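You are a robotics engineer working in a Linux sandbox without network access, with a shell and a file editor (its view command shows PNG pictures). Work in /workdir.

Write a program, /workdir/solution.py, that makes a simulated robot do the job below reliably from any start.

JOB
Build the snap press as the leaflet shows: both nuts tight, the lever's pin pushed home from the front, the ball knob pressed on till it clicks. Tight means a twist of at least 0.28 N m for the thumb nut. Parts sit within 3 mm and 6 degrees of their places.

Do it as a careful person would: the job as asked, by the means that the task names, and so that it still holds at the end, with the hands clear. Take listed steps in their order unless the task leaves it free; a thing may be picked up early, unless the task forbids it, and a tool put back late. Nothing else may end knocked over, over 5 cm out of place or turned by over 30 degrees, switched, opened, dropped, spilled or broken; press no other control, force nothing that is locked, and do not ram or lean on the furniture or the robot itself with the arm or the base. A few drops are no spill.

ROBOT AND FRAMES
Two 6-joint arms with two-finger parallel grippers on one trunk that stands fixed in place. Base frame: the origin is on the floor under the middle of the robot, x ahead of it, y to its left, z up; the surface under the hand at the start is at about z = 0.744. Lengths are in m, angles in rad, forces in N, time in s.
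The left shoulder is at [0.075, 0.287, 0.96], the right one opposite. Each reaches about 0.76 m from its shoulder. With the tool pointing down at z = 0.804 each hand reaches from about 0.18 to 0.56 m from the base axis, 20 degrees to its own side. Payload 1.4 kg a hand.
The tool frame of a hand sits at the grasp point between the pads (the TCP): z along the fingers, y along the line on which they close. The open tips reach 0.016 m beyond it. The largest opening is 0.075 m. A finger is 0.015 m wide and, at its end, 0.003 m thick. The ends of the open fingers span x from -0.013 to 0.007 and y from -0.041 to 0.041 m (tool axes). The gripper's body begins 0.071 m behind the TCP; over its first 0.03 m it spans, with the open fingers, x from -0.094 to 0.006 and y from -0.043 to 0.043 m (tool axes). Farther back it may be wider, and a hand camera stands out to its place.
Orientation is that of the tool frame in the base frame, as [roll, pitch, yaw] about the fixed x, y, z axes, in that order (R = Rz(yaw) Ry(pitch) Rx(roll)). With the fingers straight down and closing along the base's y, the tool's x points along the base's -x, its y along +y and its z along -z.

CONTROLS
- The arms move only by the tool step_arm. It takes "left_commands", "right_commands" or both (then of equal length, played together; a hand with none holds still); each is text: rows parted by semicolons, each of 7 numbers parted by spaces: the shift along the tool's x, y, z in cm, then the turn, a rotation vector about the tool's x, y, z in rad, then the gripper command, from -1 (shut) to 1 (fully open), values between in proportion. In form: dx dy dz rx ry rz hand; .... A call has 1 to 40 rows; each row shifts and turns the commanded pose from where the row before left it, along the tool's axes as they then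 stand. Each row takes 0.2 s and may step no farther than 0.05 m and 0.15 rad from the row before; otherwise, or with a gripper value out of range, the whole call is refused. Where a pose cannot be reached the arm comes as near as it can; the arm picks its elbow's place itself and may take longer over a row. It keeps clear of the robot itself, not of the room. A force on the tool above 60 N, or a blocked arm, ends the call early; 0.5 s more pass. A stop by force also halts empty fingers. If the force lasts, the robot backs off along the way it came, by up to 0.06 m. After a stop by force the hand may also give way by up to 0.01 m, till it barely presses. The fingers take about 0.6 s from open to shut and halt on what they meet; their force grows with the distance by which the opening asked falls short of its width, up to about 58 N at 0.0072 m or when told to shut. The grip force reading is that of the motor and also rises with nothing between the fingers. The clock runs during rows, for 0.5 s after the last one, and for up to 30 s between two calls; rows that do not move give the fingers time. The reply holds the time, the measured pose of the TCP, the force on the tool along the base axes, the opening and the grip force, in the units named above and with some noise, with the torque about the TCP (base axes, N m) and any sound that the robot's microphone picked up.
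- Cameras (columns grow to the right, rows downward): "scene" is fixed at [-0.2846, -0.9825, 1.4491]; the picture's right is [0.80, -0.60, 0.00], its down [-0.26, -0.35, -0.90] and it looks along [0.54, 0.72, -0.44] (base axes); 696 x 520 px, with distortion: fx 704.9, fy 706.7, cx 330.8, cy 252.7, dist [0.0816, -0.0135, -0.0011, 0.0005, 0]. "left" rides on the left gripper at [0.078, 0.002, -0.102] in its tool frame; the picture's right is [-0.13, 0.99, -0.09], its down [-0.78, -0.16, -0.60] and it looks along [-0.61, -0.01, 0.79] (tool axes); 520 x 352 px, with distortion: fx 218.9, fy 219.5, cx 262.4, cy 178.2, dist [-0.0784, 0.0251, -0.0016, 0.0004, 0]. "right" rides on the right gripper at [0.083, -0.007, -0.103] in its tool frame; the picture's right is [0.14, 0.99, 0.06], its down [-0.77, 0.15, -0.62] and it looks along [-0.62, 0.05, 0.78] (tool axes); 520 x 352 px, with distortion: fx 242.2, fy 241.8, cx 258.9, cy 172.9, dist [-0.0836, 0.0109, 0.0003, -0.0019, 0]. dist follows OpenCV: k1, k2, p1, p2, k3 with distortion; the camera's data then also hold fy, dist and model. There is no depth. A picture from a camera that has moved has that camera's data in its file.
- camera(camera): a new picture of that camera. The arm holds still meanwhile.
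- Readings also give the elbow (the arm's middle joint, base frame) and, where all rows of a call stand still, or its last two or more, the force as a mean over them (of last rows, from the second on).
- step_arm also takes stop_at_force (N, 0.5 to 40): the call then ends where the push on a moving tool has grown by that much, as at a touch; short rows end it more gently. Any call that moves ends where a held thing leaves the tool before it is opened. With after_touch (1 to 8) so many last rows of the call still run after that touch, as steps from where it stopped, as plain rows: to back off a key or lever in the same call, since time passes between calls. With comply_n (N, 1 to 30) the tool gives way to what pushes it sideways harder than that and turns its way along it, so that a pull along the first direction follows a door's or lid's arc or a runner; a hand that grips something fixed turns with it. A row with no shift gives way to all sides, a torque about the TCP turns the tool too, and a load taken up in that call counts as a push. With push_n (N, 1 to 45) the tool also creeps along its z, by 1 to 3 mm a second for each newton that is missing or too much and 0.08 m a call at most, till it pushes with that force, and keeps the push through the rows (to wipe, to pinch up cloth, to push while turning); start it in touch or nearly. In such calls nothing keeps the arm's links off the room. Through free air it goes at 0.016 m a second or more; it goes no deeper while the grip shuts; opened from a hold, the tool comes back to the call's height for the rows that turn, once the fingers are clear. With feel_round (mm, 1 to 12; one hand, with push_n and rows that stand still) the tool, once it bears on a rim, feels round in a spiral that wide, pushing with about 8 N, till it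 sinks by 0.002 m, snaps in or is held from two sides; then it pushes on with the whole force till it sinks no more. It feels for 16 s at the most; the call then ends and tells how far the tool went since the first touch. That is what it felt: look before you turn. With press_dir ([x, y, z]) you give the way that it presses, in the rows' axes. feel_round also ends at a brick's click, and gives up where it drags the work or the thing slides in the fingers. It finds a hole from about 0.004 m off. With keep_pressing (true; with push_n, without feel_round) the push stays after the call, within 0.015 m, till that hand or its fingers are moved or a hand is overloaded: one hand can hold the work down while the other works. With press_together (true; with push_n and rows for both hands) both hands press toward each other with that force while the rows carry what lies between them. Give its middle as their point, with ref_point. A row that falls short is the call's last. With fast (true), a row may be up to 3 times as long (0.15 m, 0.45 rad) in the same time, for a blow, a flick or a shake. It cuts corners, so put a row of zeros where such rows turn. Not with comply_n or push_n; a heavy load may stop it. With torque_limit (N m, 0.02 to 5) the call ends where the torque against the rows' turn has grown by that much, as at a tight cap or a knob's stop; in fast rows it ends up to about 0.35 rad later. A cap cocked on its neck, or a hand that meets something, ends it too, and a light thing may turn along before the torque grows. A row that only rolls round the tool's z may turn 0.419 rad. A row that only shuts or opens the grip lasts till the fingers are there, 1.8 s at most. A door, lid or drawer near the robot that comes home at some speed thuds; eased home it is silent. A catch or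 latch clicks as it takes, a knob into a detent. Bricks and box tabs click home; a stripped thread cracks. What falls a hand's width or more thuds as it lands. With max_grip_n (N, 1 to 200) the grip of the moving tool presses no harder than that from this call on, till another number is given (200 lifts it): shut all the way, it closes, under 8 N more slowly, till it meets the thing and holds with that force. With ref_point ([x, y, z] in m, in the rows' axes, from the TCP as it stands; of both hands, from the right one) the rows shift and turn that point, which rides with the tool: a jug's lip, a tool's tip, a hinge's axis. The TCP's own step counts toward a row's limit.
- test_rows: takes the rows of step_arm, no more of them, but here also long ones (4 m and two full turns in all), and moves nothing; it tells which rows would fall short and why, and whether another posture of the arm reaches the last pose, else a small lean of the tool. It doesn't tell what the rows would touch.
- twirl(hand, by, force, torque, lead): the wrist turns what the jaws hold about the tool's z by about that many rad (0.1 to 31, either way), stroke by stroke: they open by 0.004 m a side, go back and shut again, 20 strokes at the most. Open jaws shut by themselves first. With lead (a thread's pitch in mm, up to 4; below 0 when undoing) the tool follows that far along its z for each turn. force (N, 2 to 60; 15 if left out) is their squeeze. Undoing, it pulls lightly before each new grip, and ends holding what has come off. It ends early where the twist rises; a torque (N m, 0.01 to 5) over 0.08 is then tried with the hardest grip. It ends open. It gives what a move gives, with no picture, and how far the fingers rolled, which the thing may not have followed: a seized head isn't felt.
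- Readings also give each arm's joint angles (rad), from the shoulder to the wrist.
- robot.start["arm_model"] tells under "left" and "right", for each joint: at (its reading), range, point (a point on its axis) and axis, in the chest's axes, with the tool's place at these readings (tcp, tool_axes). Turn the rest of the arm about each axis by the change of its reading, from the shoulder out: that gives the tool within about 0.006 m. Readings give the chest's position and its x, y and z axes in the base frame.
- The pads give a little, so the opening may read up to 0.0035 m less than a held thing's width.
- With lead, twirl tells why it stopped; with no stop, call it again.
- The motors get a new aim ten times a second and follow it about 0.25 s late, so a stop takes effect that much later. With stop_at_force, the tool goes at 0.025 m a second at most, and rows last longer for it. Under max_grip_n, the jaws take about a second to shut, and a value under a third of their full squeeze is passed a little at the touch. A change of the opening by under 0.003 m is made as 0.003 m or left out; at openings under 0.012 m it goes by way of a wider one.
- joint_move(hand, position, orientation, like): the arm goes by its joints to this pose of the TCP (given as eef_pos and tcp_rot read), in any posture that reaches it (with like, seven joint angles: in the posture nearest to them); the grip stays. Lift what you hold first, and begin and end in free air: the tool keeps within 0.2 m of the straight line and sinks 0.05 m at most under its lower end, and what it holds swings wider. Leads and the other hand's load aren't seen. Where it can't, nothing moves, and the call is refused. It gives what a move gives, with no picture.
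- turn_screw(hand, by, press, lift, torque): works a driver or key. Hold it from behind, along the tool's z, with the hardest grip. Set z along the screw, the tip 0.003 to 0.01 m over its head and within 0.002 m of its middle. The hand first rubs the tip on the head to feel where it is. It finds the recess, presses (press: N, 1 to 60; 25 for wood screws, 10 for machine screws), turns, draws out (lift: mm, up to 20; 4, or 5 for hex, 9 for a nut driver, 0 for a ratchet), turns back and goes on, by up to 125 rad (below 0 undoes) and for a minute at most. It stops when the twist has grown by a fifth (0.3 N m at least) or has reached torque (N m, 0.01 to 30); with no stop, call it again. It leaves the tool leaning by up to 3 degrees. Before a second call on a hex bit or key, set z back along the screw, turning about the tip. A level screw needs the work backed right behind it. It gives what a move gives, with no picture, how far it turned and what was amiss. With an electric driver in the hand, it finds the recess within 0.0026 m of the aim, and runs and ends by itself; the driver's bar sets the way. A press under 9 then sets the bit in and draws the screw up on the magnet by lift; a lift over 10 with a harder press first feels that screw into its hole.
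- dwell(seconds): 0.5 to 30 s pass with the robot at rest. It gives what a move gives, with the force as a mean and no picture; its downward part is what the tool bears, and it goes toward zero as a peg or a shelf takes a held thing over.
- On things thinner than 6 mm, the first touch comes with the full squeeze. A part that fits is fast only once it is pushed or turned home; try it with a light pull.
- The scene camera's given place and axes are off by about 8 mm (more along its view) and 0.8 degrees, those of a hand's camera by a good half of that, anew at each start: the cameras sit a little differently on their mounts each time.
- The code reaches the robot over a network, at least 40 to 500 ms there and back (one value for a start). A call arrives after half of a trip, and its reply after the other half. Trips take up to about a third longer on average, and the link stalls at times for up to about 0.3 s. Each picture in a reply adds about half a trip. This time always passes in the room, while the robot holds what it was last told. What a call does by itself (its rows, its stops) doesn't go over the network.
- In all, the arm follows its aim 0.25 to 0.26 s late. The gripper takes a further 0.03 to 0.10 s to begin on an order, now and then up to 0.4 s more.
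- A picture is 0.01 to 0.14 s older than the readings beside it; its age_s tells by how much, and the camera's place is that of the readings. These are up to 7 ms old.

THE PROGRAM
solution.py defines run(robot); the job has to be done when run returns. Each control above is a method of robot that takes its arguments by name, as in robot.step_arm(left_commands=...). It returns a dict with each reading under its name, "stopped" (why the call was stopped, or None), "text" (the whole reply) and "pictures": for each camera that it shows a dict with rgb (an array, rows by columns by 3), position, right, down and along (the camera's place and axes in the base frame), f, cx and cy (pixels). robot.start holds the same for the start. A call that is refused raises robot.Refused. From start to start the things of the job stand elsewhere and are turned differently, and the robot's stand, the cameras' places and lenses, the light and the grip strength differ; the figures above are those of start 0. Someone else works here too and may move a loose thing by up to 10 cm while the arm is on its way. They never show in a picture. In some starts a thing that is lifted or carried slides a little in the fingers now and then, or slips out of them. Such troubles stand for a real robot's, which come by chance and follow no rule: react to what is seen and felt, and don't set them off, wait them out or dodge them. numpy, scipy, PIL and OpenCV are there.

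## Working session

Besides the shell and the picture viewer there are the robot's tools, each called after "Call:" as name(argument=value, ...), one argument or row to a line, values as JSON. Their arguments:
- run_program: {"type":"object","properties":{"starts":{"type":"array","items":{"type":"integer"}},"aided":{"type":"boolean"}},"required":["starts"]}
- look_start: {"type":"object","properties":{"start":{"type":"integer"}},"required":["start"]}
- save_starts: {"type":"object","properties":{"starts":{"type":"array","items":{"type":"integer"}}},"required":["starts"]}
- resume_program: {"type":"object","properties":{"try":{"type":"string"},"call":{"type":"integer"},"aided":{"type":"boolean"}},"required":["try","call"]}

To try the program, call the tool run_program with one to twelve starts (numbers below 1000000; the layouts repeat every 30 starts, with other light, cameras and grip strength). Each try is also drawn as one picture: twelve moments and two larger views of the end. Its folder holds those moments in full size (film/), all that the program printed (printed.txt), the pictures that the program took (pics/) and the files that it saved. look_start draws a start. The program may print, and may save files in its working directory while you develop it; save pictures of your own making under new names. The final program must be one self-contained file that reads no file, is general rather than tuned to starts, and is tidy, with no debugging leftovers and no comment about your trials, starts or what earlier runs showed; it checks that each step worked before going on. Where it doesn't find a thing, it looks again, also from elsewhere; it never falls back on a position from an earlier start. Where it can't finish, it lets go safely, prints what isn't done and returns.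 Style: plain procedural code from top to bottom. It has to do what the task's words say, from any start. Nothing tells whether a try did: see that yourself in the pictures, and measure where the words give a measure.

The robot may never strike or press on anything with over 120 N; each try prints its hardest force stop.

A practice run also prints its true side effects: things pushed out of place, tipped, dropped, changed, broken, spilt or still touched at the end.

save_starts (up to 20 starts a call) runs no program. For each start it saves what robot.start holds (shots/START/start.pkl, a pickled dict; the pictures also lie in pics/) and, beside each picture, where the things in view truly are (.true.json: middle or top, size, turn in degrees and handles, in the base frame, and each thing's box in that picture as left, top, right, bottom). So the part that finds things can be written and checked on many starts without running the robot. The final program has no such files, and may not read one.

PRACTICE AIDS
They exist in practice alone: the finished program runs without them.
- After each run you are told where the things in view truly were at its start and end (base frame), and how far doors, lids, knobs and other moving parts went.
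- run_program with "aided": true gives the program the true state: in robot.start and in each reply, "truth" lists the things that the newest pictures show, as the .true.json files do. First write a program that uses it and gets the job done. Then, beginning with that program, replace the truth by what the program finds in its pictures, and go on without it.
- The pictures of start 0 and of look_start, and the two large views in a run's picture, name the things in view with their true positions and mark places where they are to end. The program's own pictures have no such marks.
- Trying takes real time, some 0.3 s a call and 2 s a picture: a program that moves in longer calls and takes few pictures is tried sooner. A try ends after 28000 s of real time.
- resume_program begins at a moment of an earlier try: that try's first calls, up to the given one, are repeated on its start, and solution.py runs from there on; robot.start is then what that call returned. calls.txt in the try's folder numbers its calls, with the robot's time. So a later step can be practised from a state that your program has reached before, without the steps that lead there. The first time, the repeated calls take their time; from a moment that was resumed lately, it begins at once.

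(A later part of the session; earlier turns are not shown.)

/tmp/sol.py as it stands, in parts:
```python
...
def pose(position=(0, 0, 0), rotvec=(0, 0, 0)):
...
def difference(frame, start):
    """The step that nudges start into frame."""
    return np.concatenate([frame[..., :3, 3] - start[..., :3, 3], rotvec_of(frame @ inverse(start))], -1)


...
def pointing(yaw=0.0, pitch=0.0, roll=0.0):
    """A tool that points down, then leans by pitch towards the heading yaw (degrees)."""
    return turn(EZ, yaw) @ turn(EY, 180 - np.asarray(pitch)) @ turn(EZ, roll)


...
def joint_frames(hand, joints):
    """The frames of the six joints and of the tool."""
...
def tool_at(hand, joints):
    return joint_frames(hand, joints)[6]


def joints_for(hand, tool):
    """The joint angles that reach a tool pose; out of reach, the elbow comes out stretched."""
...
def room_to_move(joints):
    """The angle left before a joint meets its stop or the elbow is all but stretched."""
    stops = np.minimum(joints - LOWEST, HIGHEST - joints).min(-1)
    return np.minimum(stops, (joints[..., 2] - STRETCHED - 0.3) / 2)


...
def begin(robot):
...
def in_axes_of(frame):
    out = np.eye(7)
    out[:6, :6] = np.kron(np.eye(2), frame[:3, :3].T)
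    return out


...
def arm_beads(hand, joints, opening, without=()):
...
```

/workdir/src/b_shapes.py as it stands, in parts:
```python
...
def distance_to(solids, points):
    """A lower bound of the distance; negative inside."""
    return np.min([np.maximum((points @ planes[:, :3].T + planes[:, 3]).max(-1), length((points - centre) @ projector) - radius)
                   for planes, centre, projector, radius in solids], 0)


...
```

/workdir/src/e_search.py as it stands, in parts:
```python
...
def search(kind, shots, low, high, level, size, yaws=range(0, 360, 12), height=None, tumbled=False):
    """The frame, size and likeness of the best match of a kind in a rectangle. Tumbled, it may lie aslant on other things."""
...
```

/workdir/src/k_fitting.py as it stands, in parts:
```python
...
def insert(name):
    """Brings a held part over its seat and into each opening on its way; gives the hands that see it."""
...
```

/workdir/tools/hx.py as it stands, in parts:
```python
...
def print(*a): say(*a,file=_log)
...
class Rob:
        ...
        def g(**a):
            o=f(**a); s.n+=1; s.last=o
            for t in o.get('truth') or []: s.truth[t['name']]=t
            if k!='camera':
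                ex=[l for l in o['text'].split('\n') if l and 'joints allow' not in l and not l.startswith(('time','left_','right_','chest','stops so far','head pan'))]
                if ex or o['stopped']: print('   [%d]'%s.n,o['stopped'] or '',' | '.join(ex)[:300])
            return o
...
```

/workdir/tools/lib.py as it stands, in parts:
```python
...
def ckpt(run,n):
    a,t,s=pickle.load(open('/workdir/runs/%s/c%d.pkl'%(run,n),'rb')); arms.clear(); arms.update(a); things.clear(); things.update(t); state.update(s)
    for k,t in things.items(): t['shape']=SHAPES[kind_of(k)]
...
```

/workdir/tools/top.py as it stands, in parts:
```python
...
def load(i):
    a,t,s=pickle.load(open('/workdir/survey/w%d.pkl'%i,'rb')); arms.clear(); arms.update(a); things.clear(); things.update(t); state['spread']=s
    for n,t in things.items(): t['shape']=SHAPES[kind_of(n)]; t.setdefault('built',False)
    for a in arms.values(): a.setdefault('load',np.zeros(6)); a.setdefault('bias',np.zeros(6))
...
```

```bash
cd /workdir; cat src/k_fitting.py src/l_nuts.py src/m_job.py; cat tools/driver.py tools/build.py tools/resume.sh tools/ed.py
```

```text
# ---------------------------------------------------------------- fitting parts
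# The joints stick and slip by more than the parts' clearance. So a part is leaned, set down short of
# its opening and dragged across it: its edge dips in, and the opening guides it.

PEGS = ('lower die', 'ram', 'lever', 'pin')
PRESS_FITS = ('pin', 'knob')
LEAN = 5 * DEG
# The die table goes corner first, the knob downward: the lever would give way to any other side.
WAYS_ACROSS = {'die table': turn(EZ, (45, 135, 225, 315)), 'knob': turn(EZ, (75, 90, 105))}


def over_seat(name, offset, lean=(0, 0, 0)):
    return tool_for(name, seat_of(name) @ leading_end(name) @ pose(offset, lean) @ inverse(leading_end(name)))


def move_part(name, offset, lean=(0, 0, 0), force=None):
    hand, point = things[name]['hand'], (frame_of(name) @ leading_end(name))[:3, 3]
    glide(hand, over_seat(name, offset, lean), 0.004, None if force is None else torques_for(hand, point, seat_of(name)[:3, :3] @ force))
    print('      ', (np.array(offset) * 1000).round(1), force, (offset_of(name) * 1000).round(1), rel(name)[3:].round(1), arms[hand]['force'])
    return offset_of(name)


def ways_across(name, mouth):
    """The directions in which a part can be dragged, each with its lean, the best first."""
    hand, kind = things[name]['hand'], kind_of(name)
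    ways = WAYS_ACROSS.get(kind, ROUND[::2] if PINCHES[kind][0] is ROUND else TWO_WAYS)[:, :3, 0]
    leans = np.cross(EZ, ways) * (LEAN if kind in PEGS else -LEAN)
    joints = joints_wanted(hand, over_seat(name, mouth * EZ, leans))
    gaps = gaps_of(hand, joints, arms[hand]['width'], [name])[0].min(1)
    in_plane = np.abs(ways @ (inverse(things[name]['frame'])[:3, 1]))
    order = np.argsort(in_plane - 10 * np.minimum(room_to_move(joints), 0.1) - 300 * np.minimum(gaps, 0.003))
    return [(ways[k], leans[k]) for k in order[:4] if k == order[0] or room_to_move(joints[k]) > -0.05]


def drag_in(name, mouth, way, lean, hands):
    side, hover = np.cross(EZ, way), (mouth + 0.004) * EZ - 0.003 * way
    move_part(name, offset_of(name) * (1, 1, 0) + (mouth + 0.008) * EZ, lean, np.zeros(3))
    move_part(name, hover + 0.002 * EZ, lean)
    watch(name, hands)
    for _ in range(4):
        miss = move_part(name, hover, lean) - hover
        if abs(miss @ side) < 0.0006 and length(miss) < 0.002:
            break
    aside = np.zeros(3)
    for step in range(9):
        offset = move_part(name, (mouth - 0.001) * EZ + (step - 3) * MM * way + aside, lean, 0.45 * step * way - 2.5 * EZ)
        aside -= 0.5 * side * (offset @ side)
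        if offset[2] < mouth - 0.004 or offset @ way > 0.003:
            break
    if length(offset[:2]) > 0.005:
        return False
    if name in PRESS_FITS:
        return press_in(name, mouth - 0.005, 22)
    return start_thread(name, mouth) if kind_of(name) == 'nut' else sink(name, mouth - 0.009, 3)


def sink(name, level, tries):
    """Lowers a part that has found its opening, rocking it and pressing harder where it sticks."""
    offset, stuck = offset_of(name), 0
    centre, lowest = np.clip(offset[:2], -0.001, 0.001), offset[2]
    while offset[2] > level + 0.002 and stuck < tries:
        rock = min(stuck, 3) * np.array([np.cos(2.4 * stuck), np.sin(2.4 * stuck), (-1) ** stuck])
        offset = move_part(name, (*centre, max(level, offset[2] - 0.015)), rock * DEG, rock * (0.4, 0.4, 0) - 1.5 * stuck * EZ)
        stuck, lowest = (0, offset[2]) if offset[2] < lowest - 0.0015 else (stuck + 1, lowest)
    return stuck < tries


def press_in(name, level, most):
    """Pushes a tight part in as far as a level or a click, rocking it and pushing harder where it sticks."""
    offset, push = offset_of(name), 4
    for step in range(30):
        if offset[2] < level or push > most or length(offset[:2]) > (0.014 if name == 'knob' else 0.006) or things[name]['fast']:
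            break
        rock = 1.2 * DEG * np.array([np.cos(2.4 * step), np.sin(2.4 * step), (-1) ** step]) * (offset[2] > 0.003)
        before, offset = offset, move_part(name, (offset[2] - 0.002) * EZ, rock, -push * np.r_[offset[:2] / 0.1, 1])
        push += 3 * (offset[2] > before[2] - 0.001)
    return offset[2] < level or things[name]['fast']


def call_other_eye(name, mouth):
    """Brings the free hand's camera to the part; gives the hands that see it."""
    hand, form = things[name]['hand'], things[name]['shape']
    other = OTHER[hand]
    points = apply(frame_of(name), form['rim'][form['rim'][:, 2] < form['low'][2] + 20, :3] * MM)
    beside = joints_wanted(hand, over_seat(name, np.outer((0, mouth / 2, mouth + 0.01), EZ)))
    view = viewpoint(other, points, 0.12 + form['high'][1] * 0.5 * MM, [camera_frame(hand)], [name], beside)
    if view is None:
        return [hand]
    go(other, view)
    return [hand, other]


def insert(name):
    """Brings a held part over its seat and into each opening on its way; gives the hands that see it."""
    hand, mouths = things[name]['hand'], np.array(SEATS[name][2]) * things[name]['size'] * MM
    hands = [hand, OTHER[hand]] if name == 'pin' else [hand]
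    if not is_engaged(name):
        go(hand, joints_wanted(hand, over_seat(name, (mouths[0] + 0.018) * EZ)))
        watch(name, hands)
        move_part(name, (mouths[0] + 0.008) * EZ)
    for mouth in mouths[kind_of(name) in ('spring', 'guide bar'):]:
        ways = ways_across(name, mouth)
        for attempt in range(9):
            if attempt == 8 or not sink(name, mouth + 0.008, 6):
                draw_back(name)
                raise Trouble('the %s does not go in' % name)
            if attempt == (0 if name == 'knob' else 2) and len(hands) == 1:
                move_part(name, (mouth + 0.008) * EZ, force=np.zeros(3))
                hands = call_other_eye(name, mouth)
            if offset_of(name)[2] < mouth - 0.006 or drag_in(name, mouth, *ways[attempt % len(ways)], hands):
                break
        print('entered', name, attempt + 1)
    return hands


def draw_back(name):
    move_part(name, (SEATS[name][2][0] + 20) * MM * EZ, force=EZ)


# ---------------------------------------------------------------- the nuts

TIGHT = 0.28
PITCH = 1.25
STEP = 7.5
STROKE = turn(EZ, -np.arange(0, 600, STEP))


def widest_stroke(name, holds):
    """Of the holds (hand, grasp, width), the hand that turns a nut farthest at one go, and its tool poses in the seat's frame."""
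    strokes = []
    for hand, grasp, width in holds:
        tools = STROKE @ grasp
        costs = cost_of(name, hand, seat_of(name) @ tools, np.full(len(tools), width + 3 * JAW_PLAY), 0.02 * EZ)
        for limit in (1.2, 5):
            for run in np.split(np.arange(len(tools)), np.flatnonzero(costs > limit)):
                if len(run) > 3:
                    strokes.append((len(run) / limit * (limit + 0.8 - costs[run[1:]].mean()) / limit, hand, tools[run[1:]]))
    if not strokes:
        raise Trouble('no hand can turn the ' + name)
    return max(strokes, key=lambda stroke: stroke[0])[1:]


def start_thread(name, mouth):
    """Turns a nut on a little and tries it with a light pull."""
    for angle in (0, -15, -30):
        low = move_part(name, (mouth - 0.002) * EZ, angle * DEG * EZ, -2.5 * EZ)
    high = move_part(name, low + 0.004 * EZ, -30 * DEG * EZ, 2 * EZ)
    return high[2] < low[2] + 0.005 and length(high[:2]) < 0.004


def tighten(name):
    """Runs a nut down with a grip that slips on it once it is snug, then twists it tight with the full grip."""
    hand, tools = widest_stroke(name, [(hand, *hold) for hand in HANDS for hold in zip(*grasps_of(name, hand)[:2])])
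    arm, size, snug = arms[hand], things[name]['size'] * MM, False
    width, height = 28 * size, max(offset_of(name)[2], 0)
    print('tighten', name, hand, len(tools), round(np.arccos(-tools[0, 2, 2]) / DEG), round(height * 1000, 1))
    park(OTHER[hand])
    arm['opening'] = width + 3 * JAW_PLAY
    go(hand, joints_wanted(hand, backed_off(seat_of(name) @ shift(z=height) @ tools[0], 0.035)))
    look(hand)
    for _ in range(int(12 * 360 / STEP / (len(tools) - 1))):
        stroke = seat_of(name) @ shift(z=max(height, 0) + 0.001) @ tools
        glide(hand, stroke[0], 0.006)
        set_jaws(hand, 0 if snug else width - 0.003)
        if snug and arm['width'] < width - 0.005:
            break
        for part in np.array_split(stroke[1:], len(stroke) - 1 if snug else 1):
            kept_hold = follow(hand, joints_wanted(hand, part), np.zeros(6))
            height -= len(part) * STEP / 360 * PITCH * size
            twist = arm['torque'][2]
            print('      stroke %.1f mm %.2f Nm' % (height * 1000, twist), arm['width'], arm['squeeze'], arm['force'])
            if twist > 2 * TIGHT:
                break
        if snug and twist > 2 * TIGHT:
            things[name]['fast'] = True
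            break
        set_jaws(hand, width + 3 * JAW_PLAY)
        follow(hand, joints_wanted(hand, stroke[::-1]))
        snug = twist > 0.6 * TIGHT or height < -0.0015 or not kept_hold
    withdraw(hand, width + 3 * JAW_PLAY)
    find_in_seat(name, [look(hand, ['base', 'head'])])


# ---------------------------------------------------------------- the job


def set_in(name):
    take(name)
    insert(name)
    if not sink(name, 0, 8) and offset_of(name)[2] > 0.004:
        draw_back(name)
        raise Trouble('the %s sticks' % name)
    move_part(name, offset_of(name) - 0.002 * EZ, force=-2 * EZ)
    find_in_seat(name, [let_go(name)])


def screw_on(name):
    if things[name]['hand'] or things[name]['lost'] or not is_engaged(name):
        take(name)
        hand = things[name]['hand']
        _, tools = widest_stroke(name, [(hand, inverse(things[name]['frame']), arms[hand]['width'])])
        things[name]['frame'] = inverse(tools[max(len(tools) // 2 - 2, 0)])
        insert(name)
        if not find_in_seat(name, [let_go(name)]):
            raise Trouble('the %s is not to be seen on its stud' % name)
    tighten(name)


def line_up(lever):
    """Moves the lever, looking after each move, till its hole is in line with those of the clevis."""
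    aim = np.zeros(3)
    for _ in range(8):
        move_part(lever, aim, force=np.zeros(3))
        watch(lever, HANDS)
        miss = offset_of(lever) * (0, 1, 1)
        print('   place', rel(lever).round(1))
        if length(miss) < 0.0006:
            break
        aim -= 0.4 * np.clip(miss, -0.002, 0.002)


def hinge(lever, pin):
    """One hand holds the lever in the clevis while the other pushes the pin home."""
    take(pin)
    if not (is_engaged(lever) and is_engaged(pin) and offset_of(pin)[2] < 0.015):
        if is_engaged(pin):
            draw_back(pin)
        take(lever)
        insert(lever)
        sink(lever, 0, 4)
        go(things[pin]['hand'], joints_wanted(things[pin]['hand'], over_seat(pin, 0.045 * EZ)))
        line_up(lever)
        insert(pin)
    for most in (28, 44):
        press_in(pin, -0.01, most)
        move_part(pin, offset_of(pin) * EZ, force=np.zeros(3))
        watch(pin, HANDS)
        print('   pressed', rel(pin).round(1))
        if offset_of(pin)[2] > 0.015:
            raise Trouble('the pin does not pass the lever')
        if offset_of(pin)[2] < 0.0005:
            break
    shots = [let_go(name) for name in (pin, lever) if things[name]['hand']]
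    find_in_seat(pin, shots)
    find_in_seat(lever, shots)


def knob_swing():
    return (inverse(seat_of('lever')) @ frame_of('knob'))[0, 3]


def press_on(name):
    """Presses the knob on till it clicks, and leaves the lever in the middle of its sideways play."""
    take(name)
    hand, hands = things[name]['hand'], insert(name)
    press_in(name, -0.012, 44)
    move_part(name, offset_of(name) * EZ, force=np.zeros(3))
    for _ in range(5):
        watch(name, hands)
        if abs(knob_swing()) < 0.001:
            break
        glide(hand, pose(-knob_swing() * seat_of('lever')[:3, 0]) @ arms[hand]['tool'], 0.004, np.zeros(6))
    loosen('lever', LEVER_PLAY)
    find_in_seat(name, [let_go(name)])


def is_done(name):
    thing = things[name]
    seated = not thing['lost'] and not thing['hand'] and is_engaged(name) and offset_of(name)[2] < (0.003 if kind_of(name) in ('head', 'nut') else 0.002)
    return seated and (thing['fast'] or kind_of(name) not in ('nut', 'knob')) and (name != 'knob' or abs(knob_swing()) < 0.0025)


def carry_out(step, *names):
    """Repeats a step till its parts are seen in their seats."""
    for _ in range(9):
        try:
            for other in SEATS:
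                if things[other]['hand'] and other not in names:
                    set_aside(other)
                if things[other]['lost']:
                    seek(other)
            if all(map(is_done, names)):
                for name in names:
                    print('DONE', name, rel(name).round(1))
                    believe_on(name, *SEATS[name][:2], doubt_of(0.3, 0.3, 2, 2) if name == 'lever' else doubt_of(0.3, 0.3, 0.3, 0.3))
                    things[name]['built'] = True
                return
            step(*names)
        except Trouble as trouble:
            print('Trying again:', trouble)
    raise Trouble('the %s cannot be fitted' % names[-1])


def stand_clear(hand):
    try:
        for name in held_by(hand):
            if is_engaged(name):
                let_go(name)
            else:
                set_aside(name)
        park(hand)
    except (Trouble, state['robot'].Refused) as trouble:
        print('The %s hand is not clear: %s' % (hand, trouble))


STEPS = [(set_in, name) for name in list(SEATS)[:8]] + [(screw_on, 'nut 1'), (screw_on, 'nut 2'), (hinge, 'lever', 'pin'), (press_on, 'knob')]


def run(robot):
    begin(robot)
    try:
        survey()
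        for step in STEPS:
            carry_out(*step)
        print('The press is built.')
    except (Trouble, robot.Refused) as trouble:
        print('Stopped:', trouble)
        print('Not fitted:', ', '.join(name for name in SEATS if not things.get(name, {}).get('built')))
    if 'base' in things:
        stand_clear('right')
        stand_clear('left')
import sys; sys.path.insert(0,'/workdir/tools')
from hx import *
def run(robot):
    begin(Rob(robot)); work(None,99)
"""build.py [OUT] : joins src/*.py into a stand-alone file without the development prints"""
import glob,re,sys,ast
KEEP=("'Trying again","'Stopped","'Not fitted","'The ")
out=[]
for f in sorted(glob.glob('/workdir/src/*.py')):
    lines=[]
    for l in open(f).read().strip('\n').split('\n'):
        t=l.strip()
        if t.startswith('print(') and not t[6:].startswith(KEEP): continue
        if "'jolted'" in t or t.endswith('# dev'): continue
        lines.append(l)
    out.append('\n'.join(lines))
s='\n\n\n'.join(out)+'\n'
ast.parse(s); assert 'rel(' not in s
open(sys.argv[1] if len(sys.argv)>1 else '/workdir/solution.py','w').write(s)
print(len(s.split('\n')),'lines')
#!/bin/bash
# resume.sh RUN CALL FROM TO : writes a dev solution.py that goes on from a checkpoint with STEPS[FROM:TO]
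cat > /workdir/solution.py <<F
import sys; sys.path.insert(0,'/workdir/tools')
from hx import *
def run(robot):
    restore(robot,'$1',$2); work($3,$4)
F
import glob
def sub(a,b,count=1):
    hits=[f for f in sorted(glob.glob('/workdir/src/*.py')) if a in open(f).read()]
    n=sum(open(f).read().count(a) for f in hits)
    if n!=count: print('!! %d matches: %s'%(n,a[:70])); return
    for f in hits: s=open(f).read(); open(f,'w').write(s.replace(a,b))
def func(text):
    """replaces the top-level function of the same name"""
    import re
    text=text.strip('\n')+'\n\n\n'; name=re.match(r'def (\w+)',text).group(1)
    for f in sorted(glob.glob('/workdir/src/*.py')):
        s=open(f).read(); m=re.search(r'^def %s\(.*?(?=^\S|\Z)'%name,s,re.S|re.M)
        if m: open(f,'w').write(s[:m.start()]+text+s[m.end():]); return
    print('!! no function',name)
```

```bash
cd /workdir; cat tools/hx.py; cat tools/lib.py; ls; ls -d */038* ; grep -h -m3 "meet the robot" */038_start30/log.txt */038_start59/log.txt | cut -c1-420
```

```text
"""dev harness: counts calls, saves annotated pictures and checkpoints"""
import os; os.environ['OMP_NUM_THREADS']='1'
import lib
from lib import *
_log=open('log.txt','w',1); say=print
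def print(*a): say(*a,file=_log)
lib.print=print
class Rob:
    def __init__(s,r,n=0): s.r=r; s.n=n; s.start=r.start; s.Refused=r.Refused; s.truth={}; s.last=None
    def __getattr__(s,k):
        f=getattr(s.r,k)
        def g(**a):
            o=f(**a); s.n+=1; s.last=o
            for t in o.get('truth') or []: s.truth[t['name']]=t
            if k!='camera':
                ex=[l for l in o['text'].split('\n') if l and 'joints allow' not in l and not l.startswith(('time','left_','right_','chest','stops so far','head pan'))]
                if ex or o['stopped']: print('   [%d]'%s.n,o['stopped'] or '',' | '.join(ex)[:300])
            return o
        return g
_look=lib.look
QUIET=[0]
def look(hand,names=None):
    s=_look(hand,names); n=state['robot'].n
    pickle.dump(dict(hand=hand,picture=state['robot'].last['pictures'][hand],readings=state['readings'],arms=arms,spread=np.float32(state['spread']),things={k:{a:b for a,b in t.items() if a!='shape'} for k,t in things.items()},seen=s['seen']),open('s%04d.pkl'%n,'wb'))
    if things: cv2.imwrite('a%04d%s.jpg'%(n,hand[0]),draw(s,2),[1,88])
    if not QUIET[0]: print('   look',n,hand[0],' '.join('%s%.0f%s'%(k[:2],v*100,'!'*int(s['jolted'][k])) for k,v in s['seen'].items()))
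    return s
lib.look=look
def save(tag=''):
    n=state['robot'].n; print('CHECKPOINT',n,tag,'t=%.0f'%state['readings']['time'])
    pickle.dump((arms,{k:{a:b for a,b in t.items() if a!='shape'} for k,t in things.items()},{k:v for k,v in state.items() if k not in('robot','shots')}),open('c%d.pkl'%n,'wb'))
def restore(robot,run,n):
    a,t,s=pickle.load(open('/workdir/runs/%s/c%d.pkl'%(run,n),'rb')); arms.clear(); arms.update(a); things.clear(); things.update(t); state.update(s,robot=Rob(robot,n))
    for k,t in things.items(): t['shape']=SHAPES[kind_of(k)]
    [t.setdefault('fast',False) for t in things.values()]; things['base']['built']=True
    old=[arms[h]['read'] for h in HANDS]
    if 'left_eef_pos' in robot.start: take_readings(robot.start)
    print('restored; differs',[np.round(length(o[:3,3]-arms[h]['read'][:3,3])*1000,1) for o,h in zip(old,HANDS)])
TN={'die table':'die table','fence':'edge fence','guide bar':'guide bar','head':'press head','lever':'press lever','knob':'ball knob','rack':'pin rack','peg board':'peg board','parts board':'parts board','spring':'return spring','nut':'thumb nut','lower die':'lower die','pin':'pivot pin','ram':'ram'}
def rel(name):
    """pose of a thing against its seat, mm and degrees"""
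    d=difference(inverse(seat_of(name))@frame_of(name),pose()); return np.r_[d[:3]*1000,d[3:]/DEG].round(2)
lib.rel=rel; lib.save=save
def work(first,last):
    t0=time.time()
    try:
        if first is None: survey()
        for k,step in list(enumerate(STEPS))[first:last]:
            save('%d %s'%(k,step[-1])); carry_out(*step)
        if last>=len(STEPS): say('BUILT'); print('BUILT'); stand_clear('right'); stand_clear('left')
    except Trouble as e: say(e); print('STOPPED',e)
    except Exception:
        import traceback; say(traceback.format_exc()[-300:]); print('CRASH',traceback.format_exc())
    save('end'); say(round(time.time()-t0))
"""dev: loads the source parts into one namespace"""
import glob,pickle,sys,time,os
for _f in sorted(glob.glob('/workdir/src/*.py')): exec(compile(open(_f).read(),_f,'exec'))
np.set_printoptions(precision=3,suppress=True,linewidth=200)
def tile(ims,n,path='/workdir/view/a.png'):
    ims=list(ims)
    while len(ims)%n: ims.append(ims[0]*0)
    cv2.imwrite(path,np.vstack([np.hstack(ims[i:i+n]) for i in range(0,len(ims),n)]))
def survey_shots(i): return pickle.load(open('/workdir/survey/%d.pkl'%i,'rb'))
def readpose(r,h): return pose(r[h+'_eef_pos'],Rotation.from_euler('xyz',r[h+'_tcp_rot']).as_rotvec())
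def campose(p):
    M=np.eye(4); u,_,v=np.linalg.svd(np.c_[p['right'],p['down'],p['along']]); M[:3,:3]=u@v; M[:3,3]=p['position']; return M
def truth_of(S):
    out=[]
    for p in S:
        for t in p.get('truth') or []:
            if not any(o['name']==t['name'] and np.linalg.norm(np.subtract(o['centre'],t['centre']))<0.01 for o in out): out.append(t)
    return out
def draw(shot,k=2,names=None,extra=None):
    im=cv2.resize(np.uint8(np.clip(shot['rgb'][:,:,::-1],0,255)),None,fx=k,fy=k,interpolation=cv2.INTER_CUBIC)
    def dots(u,col):
        for a in u: cv2.circle(im,tuple(np.round(((a+.5)*k-.5)*8).astype(int).tolist()),5,col,-1,cv2.LINE_AA,3)
    for n in (present() if names is None else names):
        t=things[n]; e=visible_edges(shot,t['shape']['edges'],frame_of(n),t['size'],all_bodies())
        if len(e): dots(outline(e,inverse(shot['camera'])@frame_of(n),t['size'],shot['f'])[1],(0,255,255) if shot['seen'].get(n,1)>0.4 else (255,0,255))
    if extra is not None: dots(extra,(255,255,0))
    return np.ascontiguousarray(im[::-1,::-1])
class Fake: pass
def fake_begin(S):
    r=Fake(); r.start=dict(S[0]['state'],pictures={'left':S[0],'right':S[1]}); begin(r)
def plot(series,w=520,h=260,title=''):
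    im=np.full((h,w,3),255,np.uint8); lo=min(np.min(y) for y,_,_ in series); hi=max(np.max(y) for y,_,_ in series)+1e-9
    cv2.line(im,(0,int(h-10-(0-lo)/(hi-lo)*(h-20))),(w,int(h-10-(0-lo)/(hi-lo)*(h-20))),(220,220,220))
    for y,c,t in series:
        P=np.c_[np.linspace(5,w-5,len(y)),h-10-(np.array(y)-lo)/(hi-lo)*(h-20)].astype(np.int32); cv2.polylines(im,[P],False,[(0,0,255),(0,160,0),(255,0,0),(200,0,200),(0,170,220),(0,0,0)][c],t,cv2.LINE_AA)
    cv2.putText(im,'%s %.1f..%.1f'%(title,lo,hi),(4,12),0,.45,(0,0,0)); return im
import json
def ckpt(run,n):
    a,t,s=pickle.load(open('/workdir/runs/%s/c%d.pkl'%(run,n),'rb')); arms.clear(); arms.update(a); things.clear(); things.update(t); state.update(s)
    for k,t in things.items(): t['shape']=SHAPES[kind_of(k)]
def picture(path):
    p=json.load(open(path[:-4]+'.json')); p['rgb']=cv2.imread(path)[:,:,::-1]; return p
def loadshot(run,n):
    d=pickle.load(open('/workdir/runs/%s/s%04d.pkl'%(run,n),'rb')); arms.clear(); arms.update(d['arms']); things.clear(); things.update(d['things']); state.update(spread=np.float64(d['spread'])+1e-11*np.eye(len(d['spread'])),readings=d['readings'])
    for k,t in things.items(): t['shape']=SHAPES[kind_of(k)]
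    s=develop(d['hand'],d['picture']); s['grippers']=gripper_solids('left')+gripper_solids('right'); s['was']=d['seen']; return s
def replay(run,c,ns):
    """loads checkpoint c and gives the saved shots ns with cameras by that belief"""
    D=[pickle.load(open(f,'rb')) for f in sorted(glob.glob('/workdir/runs/%s/s0*.pkl'%run)+glob.glob('/workdir/runs/%s/s1*.pkl'%run)) if int(f[-8:-4]) in ns]
    ckpt(run,c); out=[]; now=state['readings']
    for d in D: take_readings(d['readings']); out.append(develop(d['hand'],d['picture']))
    take_readings(now); refit(out,['base']); return out
def dots(s,names,k=.6):
    im=cv2.resize(np.uint8(np.clip(s['rgb'][:,:,::-1],0,255)),None,fx=k,fy=k,interpolation=cv2.INTER_AREA)
    for nm in names:
        _,px,_,ok=outline(things[nm]['shape']['edges'],inverse(s['camera'])@frame_of(nm),things[nm]['size'],s['f'])
        for u in px[ok]: cv2.circle(im,tuple(np.clip(u*k,-9,999).astype(int).tolist()),0,(0,0,255),-1)
    return np.ascontiguousarray(im[::-1,::-1])
pics
runs
shots
solution.py
src
start0
survey
tools
view
runs/038_start30
runs/038_start32
runs/038_start35
runs/038_start36
runs/038_start37
runs/038_start40
runs/038_start42
runs/038_start47
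runs/038_start51
runs/038_start53
runs/038_start55
runs/038_start59
   [857]  right hand out of reach, approached as far as the arm can: row 28 (row 28: the arm would meet the robot's body; short by 0.022 m and 0.017 rad)
   [858]  right hand out of reach, approached as far as the arm can: row 15 (row 15: the arm would meet the robot's body; short by 0.013 m and 0.017 rad)
   [859]  right hand out of reach, approached as far as the arm can: row 1 (row 1: the arm would meet the robot's body; short by 0.017 m and 0.0 rad)
   [151]  right hand out of reach, approached as far as the arm can: row 3 (row 3: the arm would meet the robot's body; short by 0.004 m and 0.0 rad)
   [152]  right hand out of reach, approached as far as the arm can: row 1 (row 1: the arm would meet the robot's body; short by 0.009 m and 0.0 rad)
```

```bash
cd /workdir; cat > solution.py <<'E'
import sys; sys.path.insert(0,'/workdir/tools')
from hx import *
def run(robot):
    begin(robot); out=[]; t0=time.time()
    for hand in HANDS:
        side=np.sign(FOOT[hand][1]); N=60000
        P=RANDOM.uniform((0.14,-0.1,0.77),(0.42,0.5,1.05),(N,3))*(1,side,1)
        A=RANDOM.uniform((-110,-30,-110),(110,115,110),(N,3))
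        tools=pose(P)@pointing(*A.T); q=joints_for(hand,tools); ok=room_to_move(q)>0.05
        tools,q=tools[ok],q[ok]
        c,r=arm_beads(hand,q,0.075); g=(distance_to(TRUNK,c/MM)*MM-r).min(1); low=(c[...,2]-r).min(1)
        idx=np.flatnonzero((g>-0.01)&(g<0.06)&(low>0.74))[:500]
        for k in idx:
            d=difference(tools[k],arms[hand]['read']); l=in_axes_of(arms[hand]['read'])[:6,:6]@d
            try: o=robot.test_rows(**{hand+'_commands':' '.join('%.5f'%v for v in (*l[:3]*100,*l[3:],1))}); txt=o['text']
            except robot.Refused as e: txt='REF '+str(e)
            out.append((hand,q[k],g[k],txt))
    pickle.dump(out,open('body.pkl','wb')); say(time.time()-t0,len(out))
E
```

```text
(no output)
```

Call:
run_program(
  starts=[0],
)

```text
start 0: the program ran to its end; ended at 184 s after 1000 calls; force stops 0; side effects: none; picture: runs/039_start0/film.png
truly, at the start (base frame, m): die table middle [0.597, 0.305, 0.751], turned -5.0 degrees; edge fence middle [0.438, -0.405, 0.757], turned 146.0 degrees; lower die middle [0.462, -0.139, 0.778], turned -177.0 degrees; return spring middle [0.35, -0.187, 0.791], turned -85.0 degrees; return spring middle [0.359, -0.294, 0.791], turned -85.0 degrees; guide bar middle [0.271, 0.33, 0.768], turned 93.0 degrees; ram middle [0.437, -0.247, 0.796], turned -131.0 degrees; press head middle [0.529, 0.374, 0.758], turned 97.0 degrees; press lever middle [0.356, 0.339, 0.771], turned 48.0 degrees; pivot pin middle [0.45, -0.193, 0.772], turned -35.0 degrees; thumb nut middle [0.355, -0.24, 0.773], turned -68.0 degrees; thumb nut middle [0.364, -0.347, 0.773], turned -134.0 degrees; ball knob middle [0.293, -0.218, 0.759], turned -75.0 degrees; peg board middle [0.357, -0.267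, 0.758], turned -85.0 degrees; pin rack middle [0.45, -0.193, 0.761], turned -103.0 degrees; parts board middle [0.366, 0.322, 0.753], turned -85.0 degrees
truly, at the end (base frame, m): die table middle [0.597, 0.305, 0.751], turned -5.0 degrees; edge fence middle [0.438, -0.405, 0.757], turned 146.0 degrees; lower die middle [0.462, -0.139, 0.778], turned -177.0 degrees; return spring middle [0.35, -0.187, 0.791], turned -85.0 degrees; return spring middle [0.359, -0.294, 0.791], turned -85.0 degrees; guide bar middle [0.271, 0.33, 0.768], turned 93.0 degrees; ram middle [0.437, -0.247, 0.796], turned -131.0 degrees; press head middle [0.529, 0.374, 0.758], turned 97.0 degrees; press lever middle [0.356, 0.339, 0.771], turned 48.0 degrees; pivot pin middle [0.45, -0.193, 0.772], turned -35.0 degrees; thumb nut middle [0.355, -0.24, 0.773], turned -68.0 degrees; thumb nut middle [0.364, -0.347, 0.773], turned -134.0 degrees; ball knob middle [0.293, -0.218, 0.759], turned -75.0 degrees; peg board middle [0.357, -0.267, 0.758], turned -85.0 degrees; pin rack middle [0.45, -0.193, 0.761], turned -103.0 degrees; parts board middle [0.366, 0.322, 0.753], turned -85.0 degrees
136.38905215263367 1000
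```

```bash
cd /workdir/tools; python - <<'E'
from lib import *
import collections
D=pickle.load(open('/workdir/runs/039_start0/body.pkl','rb'))
C=collections.Counter(re.sub(r'[-\d.]+','#',d[3])[:200] for d in D)
for k,v in C.most_common(8): print(v,repr(k))
ckpt('038_start30',818)
for h in HANDS: arms[h]['errors'][:]=0
for t in things.values(): t['hand']=None
for hand in HANDS:
    E=[d for d in D if d[0]==hand]; q=np.array([d[1] for d in E]); g=np.array([d[2] for d in E]); bad=np.array(["robot's body" in d[3] for d in E])
    print(hand,[(int(lo*1000),int(bad[(g>lo)&(g<lo+.01)].sum()),int(((g>lo)&(g<lo+.01)).sum())) for lo in np.arange(-.01,.06,.01)])
    for k in np.flatnonzero(bad&(g>0.0))[:22]:
        F=joint_frames(hand,q[k]); m=re.search(r'short by ([\d.]+)',E[k][3])
        print('  g%.0f'%(g[k]*1000),q[k].round(1),'j4',F[3][:3,3],'j5',F[4][:3,3],'tcp',F[6][:3,3],m and m.group(1))
E
```

```text
800 'every row is in reach'
50 'right hand would fall short: row # (row #: the arm would meet the other arm; short by # m and # rad; no clear posture reaches the last pose from here; it does with the tool turned by [#, #, #] rad abo'
28 "left hand would fall short: row # (row #: the arm would meet the robot's body; short by # m and # rad; no clear posture reaches the last pose from here; it does with the tool turned by [#, #, #] rad a"
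17 "left hand would fall short: row # (row #: the arm would meet the robot's body; short by # m and # rad; no clear posture reaches the last pose from here)"
17 "left hand would fall short: row # (row #: the arm would meet the robot's body; short by # m and # rad; another posture of the arm reaches the last pose)"
17 "right hand would fall short: row # (row #: the arm would meet the robot's body; short by # m and # rad; no clear posture reaches the last pose from here; it does with the tool turned by [#, #, #] rad "
14 "right hand would fall short: row # (row #: the arm would meet the robot's body; short by # m and # rad; no clear posture reaches the last pose from here)"
13 'left hand would fall short: row # (row #: the arm would meet the other arm; short by # m and # rad; no clear posture reaches the last pose from here; it does with the tool turned by [#, #, #] rad abou'
left [(-10, 35, 64), (0, 10, 48), (10, 15, 65), (19, 2, 71), (30, 0, 90), (40, 0, 84), (49, 0, 78)]
  g23 [ 0.4 -0.1  1.3  0.5 -1.4  1.5] j4 [0.198 0.352 1.026] j5 [0.194 0.351 0.952] tcp [0.245 0.202 0.882] 0.032
  g5 [-1.   0.1  1.2 -0.6 -0.1  1.7] j4 [0.147 0.153 1.001] j5 [0.176 0.103 0.955] tcp [0.275 0.005 0.854] 0.017
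  g7 [ 1.  -0.1  0.8  0.8 -0.1  0.8] j4 [0.18  0.487 1.101] j5 [0.182 0.49  1.027] tcp [0.155 0.48  0.857] 0.186
  g12 [-1.   0.3  1.2 -0.9 -0.1 -1.8] j4 [0.154 0.146 0.981] j5 [0.187 0.091 0.943] tcp [ 0.209 -0.063  0.869] 0.012
  g11 [ 1.4 -0.6  1.   1.1 -0.7  1.4] j4 [0.08  0.416 1.152] j5 [0.082 0.428 1.079] tcp [0.154 0.436 0.922] 0.166
  g11 [-0.1  0.2  1.4 -0.4 -0.9  1.6] j4 [0.185 0.289 0.97 ] j5 [0.21  0.287 0.901] tcp [0.248 0.179 0.772] 0.02
  g15 [ 0.4 -0.   0.9  0.8  0.1  0.9] j4 [0.259 0.374 1.07 ] j5 [0.25  0.37  0.996] tcp [0.188 0.404 0.839] 0.03
  g7 [-0.2 -0.2  1.2  0.5 -0.5 -1.2] j4 [0.217 0.267 1.052] j5 [0.225 0.266 0.979] tcp [0.2   0.156 0.848] 0.011
  g15 [ 1.3 -0.4  1.   0.8 -0.8  1.7] j4 [0.095 0.452 1.126] j5 [0.098 0.466 1.054] tcp [0.197 0.476 0.914] 0.198
  g5 [0.8 0.  0.7 0.9 0.2 0.5] j4 [0.23  0.472 1.1  ] j5 [0.224 0.465 1.026] tcp [0.146 0.46  0.873] 0.022
  g12 [-0.8  0.3  0.8  0.3 -0.4 -0.9] j4 [0.237 0.111 1.025] j5 [0.244 0.103 0.952] tcp [0.165 0.041 0.812] 0.027
  g3 [-0.  -0.1  1.3 -0.2  1.4 -0.4] j4 [0.194 0.299 1.012] j5 [0.235 0.298 0.951] tcp [0.229 0.459 0.889] 0.044
  g19 [ 1.5 -1.2  1.1  0.6 -0.6  0.5] j4 [0.061 0.311 1.15 ] j5 [0.066 0.376 1.114] tcp [0.144 0.485 1.007] 0.134
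  g18 [-1.1  0.6  0.6 -0.4  0.4 -0.7] j4 [0.206 0.029 0.972] j5 [ 0.231 -0.016  0.919] tcp [ 0.314 -0.072  0.779] 0.063
  g2 [ 0.6 -0.5  1.   0.6  0.3  0. ] j4 [0.168 0.37  1.129] j5 [0.2   0.391 1.065] tcp [0.21  0.454 0.906] 0.101
  g17 [ 0.2 -1.   1.1  0.5 -0.6  0.3] j4 [0.109 0.311 1.129] j5 [0.168 0.324 1.087] tcp [0.278 0.264 0.969] 0.032
  g21 [-1.   0.1  1.1 -0.2  1.  -1.1] j4 [0.169 0.146 1.01 ] j5 [0.191 0.116 0.946] tcp [0.314 0.149 0.831] 0.037
  g14 [-1.2  0.2  1.1 -0.7  0.6  0.1] j4 [0.13  0.116 1.002] j5 [0.152 0.056 0.964] tcp [0.277 0.004 0.858] 0.021
  g5 [-0.2 -1.1  1.2  0.8  0.8 -0.8] j4 [0.099 0.294 1.126] j5 [0.147 0.286 1.07 ] tcp [0.226 0.375 0.946] 0.014
  g14 [ 0.5 -0.4  1.   0.6 -0.2  0.3] j4 [0.193 0.378 1.113] j5 [0.218 0.392 1.045] tcp [0.253 0.382 0.876] 0.077
  g9 [ 0.6 -0.4  1.   0.8 -0.7  0.7] j4 [0.191 0.394 1.11 ] j5 [0.198 0.4   1.037] tcp [0.239 0.318 0.891] 0.085
  g8 [-0.8  0.1  0.9  0.6 -0.  -1.3] j4 [0.225 0.135 1.056] j5 [0.224 0.136 0.982] tcp [0.184 0.116 0.816] 0.021
right [(-10, 17, 70), (0, 10, 69), (10, 5, 90), (19, 1, 68), (30, 0, 75), (40, 0, 63), (49, 0, 65)]
  g4 [ 0.8  0.4  0.7  0.9  0.1 -0.9] j4 [ 0.262 -0.093  1.02 ] j5 [ 0.243 -0.112  0.951] tcp [ 0.194 -0.184  0.803] 0.035
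  g3 [-0.4  0.1  1.   0.7 -0.1 -1.7] j4 [ 0.254 -0.388  1.033] j5 [ 0.24  -0.381  0.961] tcp [ 0.192 -0.417  0.8  ] 0.048
  g11 [-0.1 -0.5  0.8  1.3 -0.5  0.2] j4 [ 0.203 -0.308  1.179] j5 [ 0.199 -0.308  1.105] tcp [ 0.145 -0.372  0.955] 0.02
  g22 [ 0.5 -0.1  1.2  0.3 -0.1 -1.2] j4 [ 0.193 -0.224  1.035] j5 [ 0.205 -0.217  0.962] tcp [ 0.25  -0.265  0.803] 0.004
  g10 [ 0.7 -0.3  1.2  0.2  0.2  1. ] j4 [ 0.171 -0.213  1.057] j5 [ 0.197 -0.193  0.991] tcp [ 0.192 -0.107  0.841] 0.005
  g6 [ 1.1  0.1  1.2 -0.6 -1.1  0.4] j4 [ 0.14  -0.155  0.994] j5 [ 0.166 -0.109  0.942] tcp [ 0.307 -0.151  0.853] 0.03
  g6 [-0.2 -0.1  1.   0.8  0.  -1. ] j4 [ 0.249 -0.331  1.074] j5 [ 0.239 -0.329  1.   ] tcp [ 0.188 -0.356  0.838] 0.026
  g19 [ 0.3 -0.   1.1  0.6 -0.2 -1.7] j4 [ 0.236 -0.24   1.042] j5 [ 0.232 -0.241  0.969] tcp [ 0.253 -0.317  0.816] 0.006
  g13 [ 1.   0.4  0.9 -0.3 -0.6  0.9] j4 [ 0.204 -0.095  0.979] j5 [ 0.228 -0.061  0.918] tcp [ 0.319 -0.045  0.773] 0.059
  g17 [ 0.8  0.3  0.6  1.  -0.1  1.1] j4 [ 0.276 -0.097  1.05 ] j5 [ 0.256 -0.116  0.982] tcp [ 0.179 -0.15   0.832] 0.012
  g5 [ 0.5 -0.3  1.2  0.4  0.5 -1.2] j4 [ 0.194 -0.235  1.056] j5 [ 0.211 -0.227  0.985] tcp [ 0.213 -0.176  0.82 ] 0.014
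  g8 [ 0.2 -1.   1.3  0.2 -1.1 -0.6] j4 [ 0.11  -0.291  1.077] j5 [ 0.172 -0.28   1.037] tcp [ 0.226 -0.432  0.976] 0.084
  g7 [ 0.3  0.1  0.8  1.1  0.1 -0.7] j4 [ 0.297 -0.216  1.075] j5 [ 0.271 -0.225  1.007] tcp [ 0.19  -0.276  0.864] 0.004
  g1 [-0.1  0.1  0.9  0.9  0.1 -1.2] j4 [ 0.29  -0.334  1.05 ] j5 [ 0.263 -0.33   0.981] tcp [ 0.183 -0.35   0.83 ] 0.048
  g6 [ 0.1  0.1  1.2  0.4 -0.1 -1.3] j4 [ 0.231 -0.29   1.004] j5 [ 0.224 -0.29   0.93 ] tcp [ 0.203 -0.354  0.771] 0.051
  g2 [-0.4 -0.3  1.4 -0.2  0.3 -0.9] j4 [ 0.167 -0.343  1.023] j5 [ 0.211 -0.361  0.966] tcp [ 0.298 -0.372  0.818] 0.016
```

```bash
cd /workdir/tools; python - <<'E'
from lib import *
D=pickle.load(open('/workdir/runs/039_start0/body.pkl','rb'))
ckpt('038_start30',sorted(int(f.split('/c')[-1][:-4]) for f in glob.glob('/workdir/runs/038_start30/c[0-9]*.pkl'))[-1])
q30=arms['right']['joints'].copy(); c,r=arm_beads('right',q30[None],0.02); g=(distance_to(TRUNK,c/MM)*MM-r)[0]; print(q30,g.min(),c[0,g.argmin()],r[g.argmin()],g.argmin())
for h in HANDS: arms[h]['errors'][:]=0
for t in things.values(): t['hand']=None
c,r=arm_beads('right',q30[None],0.02); g=(distance_to(TRUNK,c/MM)*MM-r)[0]; print(g.min(),c[0,g.argmin()],r[g.argmin()])
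C=[];B=[]
for hand in HANDS:
    E=[d for d in D if d[0]==hand and 'other arm' not in d[3]]; q=np.array([d[1] for d in E]); bad=np.array(["robot's body" in d[3] for d in E])
    c,r=arm_beads(hand,q,0.075); keep=tool_at(hand,q)[:,0,3]>0.2
    C.append(c[keep]); B.append(bad[keep])
C=np.vstack(C)*1000; B=np.hstack(B); r=r*1000; print(len(B),B.sum())
def gap(p):
    x,y,z=C[...,0],np.abs(C[...,1]),C[...,2]
    a=np.max([x-p[0],z-p[1],p[2]-z,y-p[3]],0)
    b=np.max([np.hypot(x-60,y-300)-p[4],z-p[5],890-z],0)
    return (np.minimum(a,b)-r).min(1)
def loss(p):
    g=gap(p); return (4*B/(1+np.exp(-g/2))+(~B)/(1+np.exp(g/2))).sum()
p=np.array([155,910,780,470,75,1040.]); L=loss(p)
for i in range(4000):
    t=p+RANDOM.normal(size=6)*RANDOM.choice([2,8,25])*(RANDOM.random(6)<.4); l=loss(t)
    if l<L: p,L=t,l
g=gap(p); print(p,L,np.sort(g[B])[-12:],((g<0)&~B).sum())
E
```

```text
[ 1.172  0.037  1.097 -0.709 -0.965  0.906] 0.014578727625015147 [ 0.176 -0.007  0.861] 0.021 80
0.009087534076433486 [ 0.17  -0.002  0.863] 0.021
679 46
[164.45  853.131 786.993 428.96   65.864 985.605] 48.127249079639995 [-5.147 -3.729 -2.481 -1.749 -0.648 -0.397  7.342  9.169 10.168 13.698 14.894 29.3  ] 13
```

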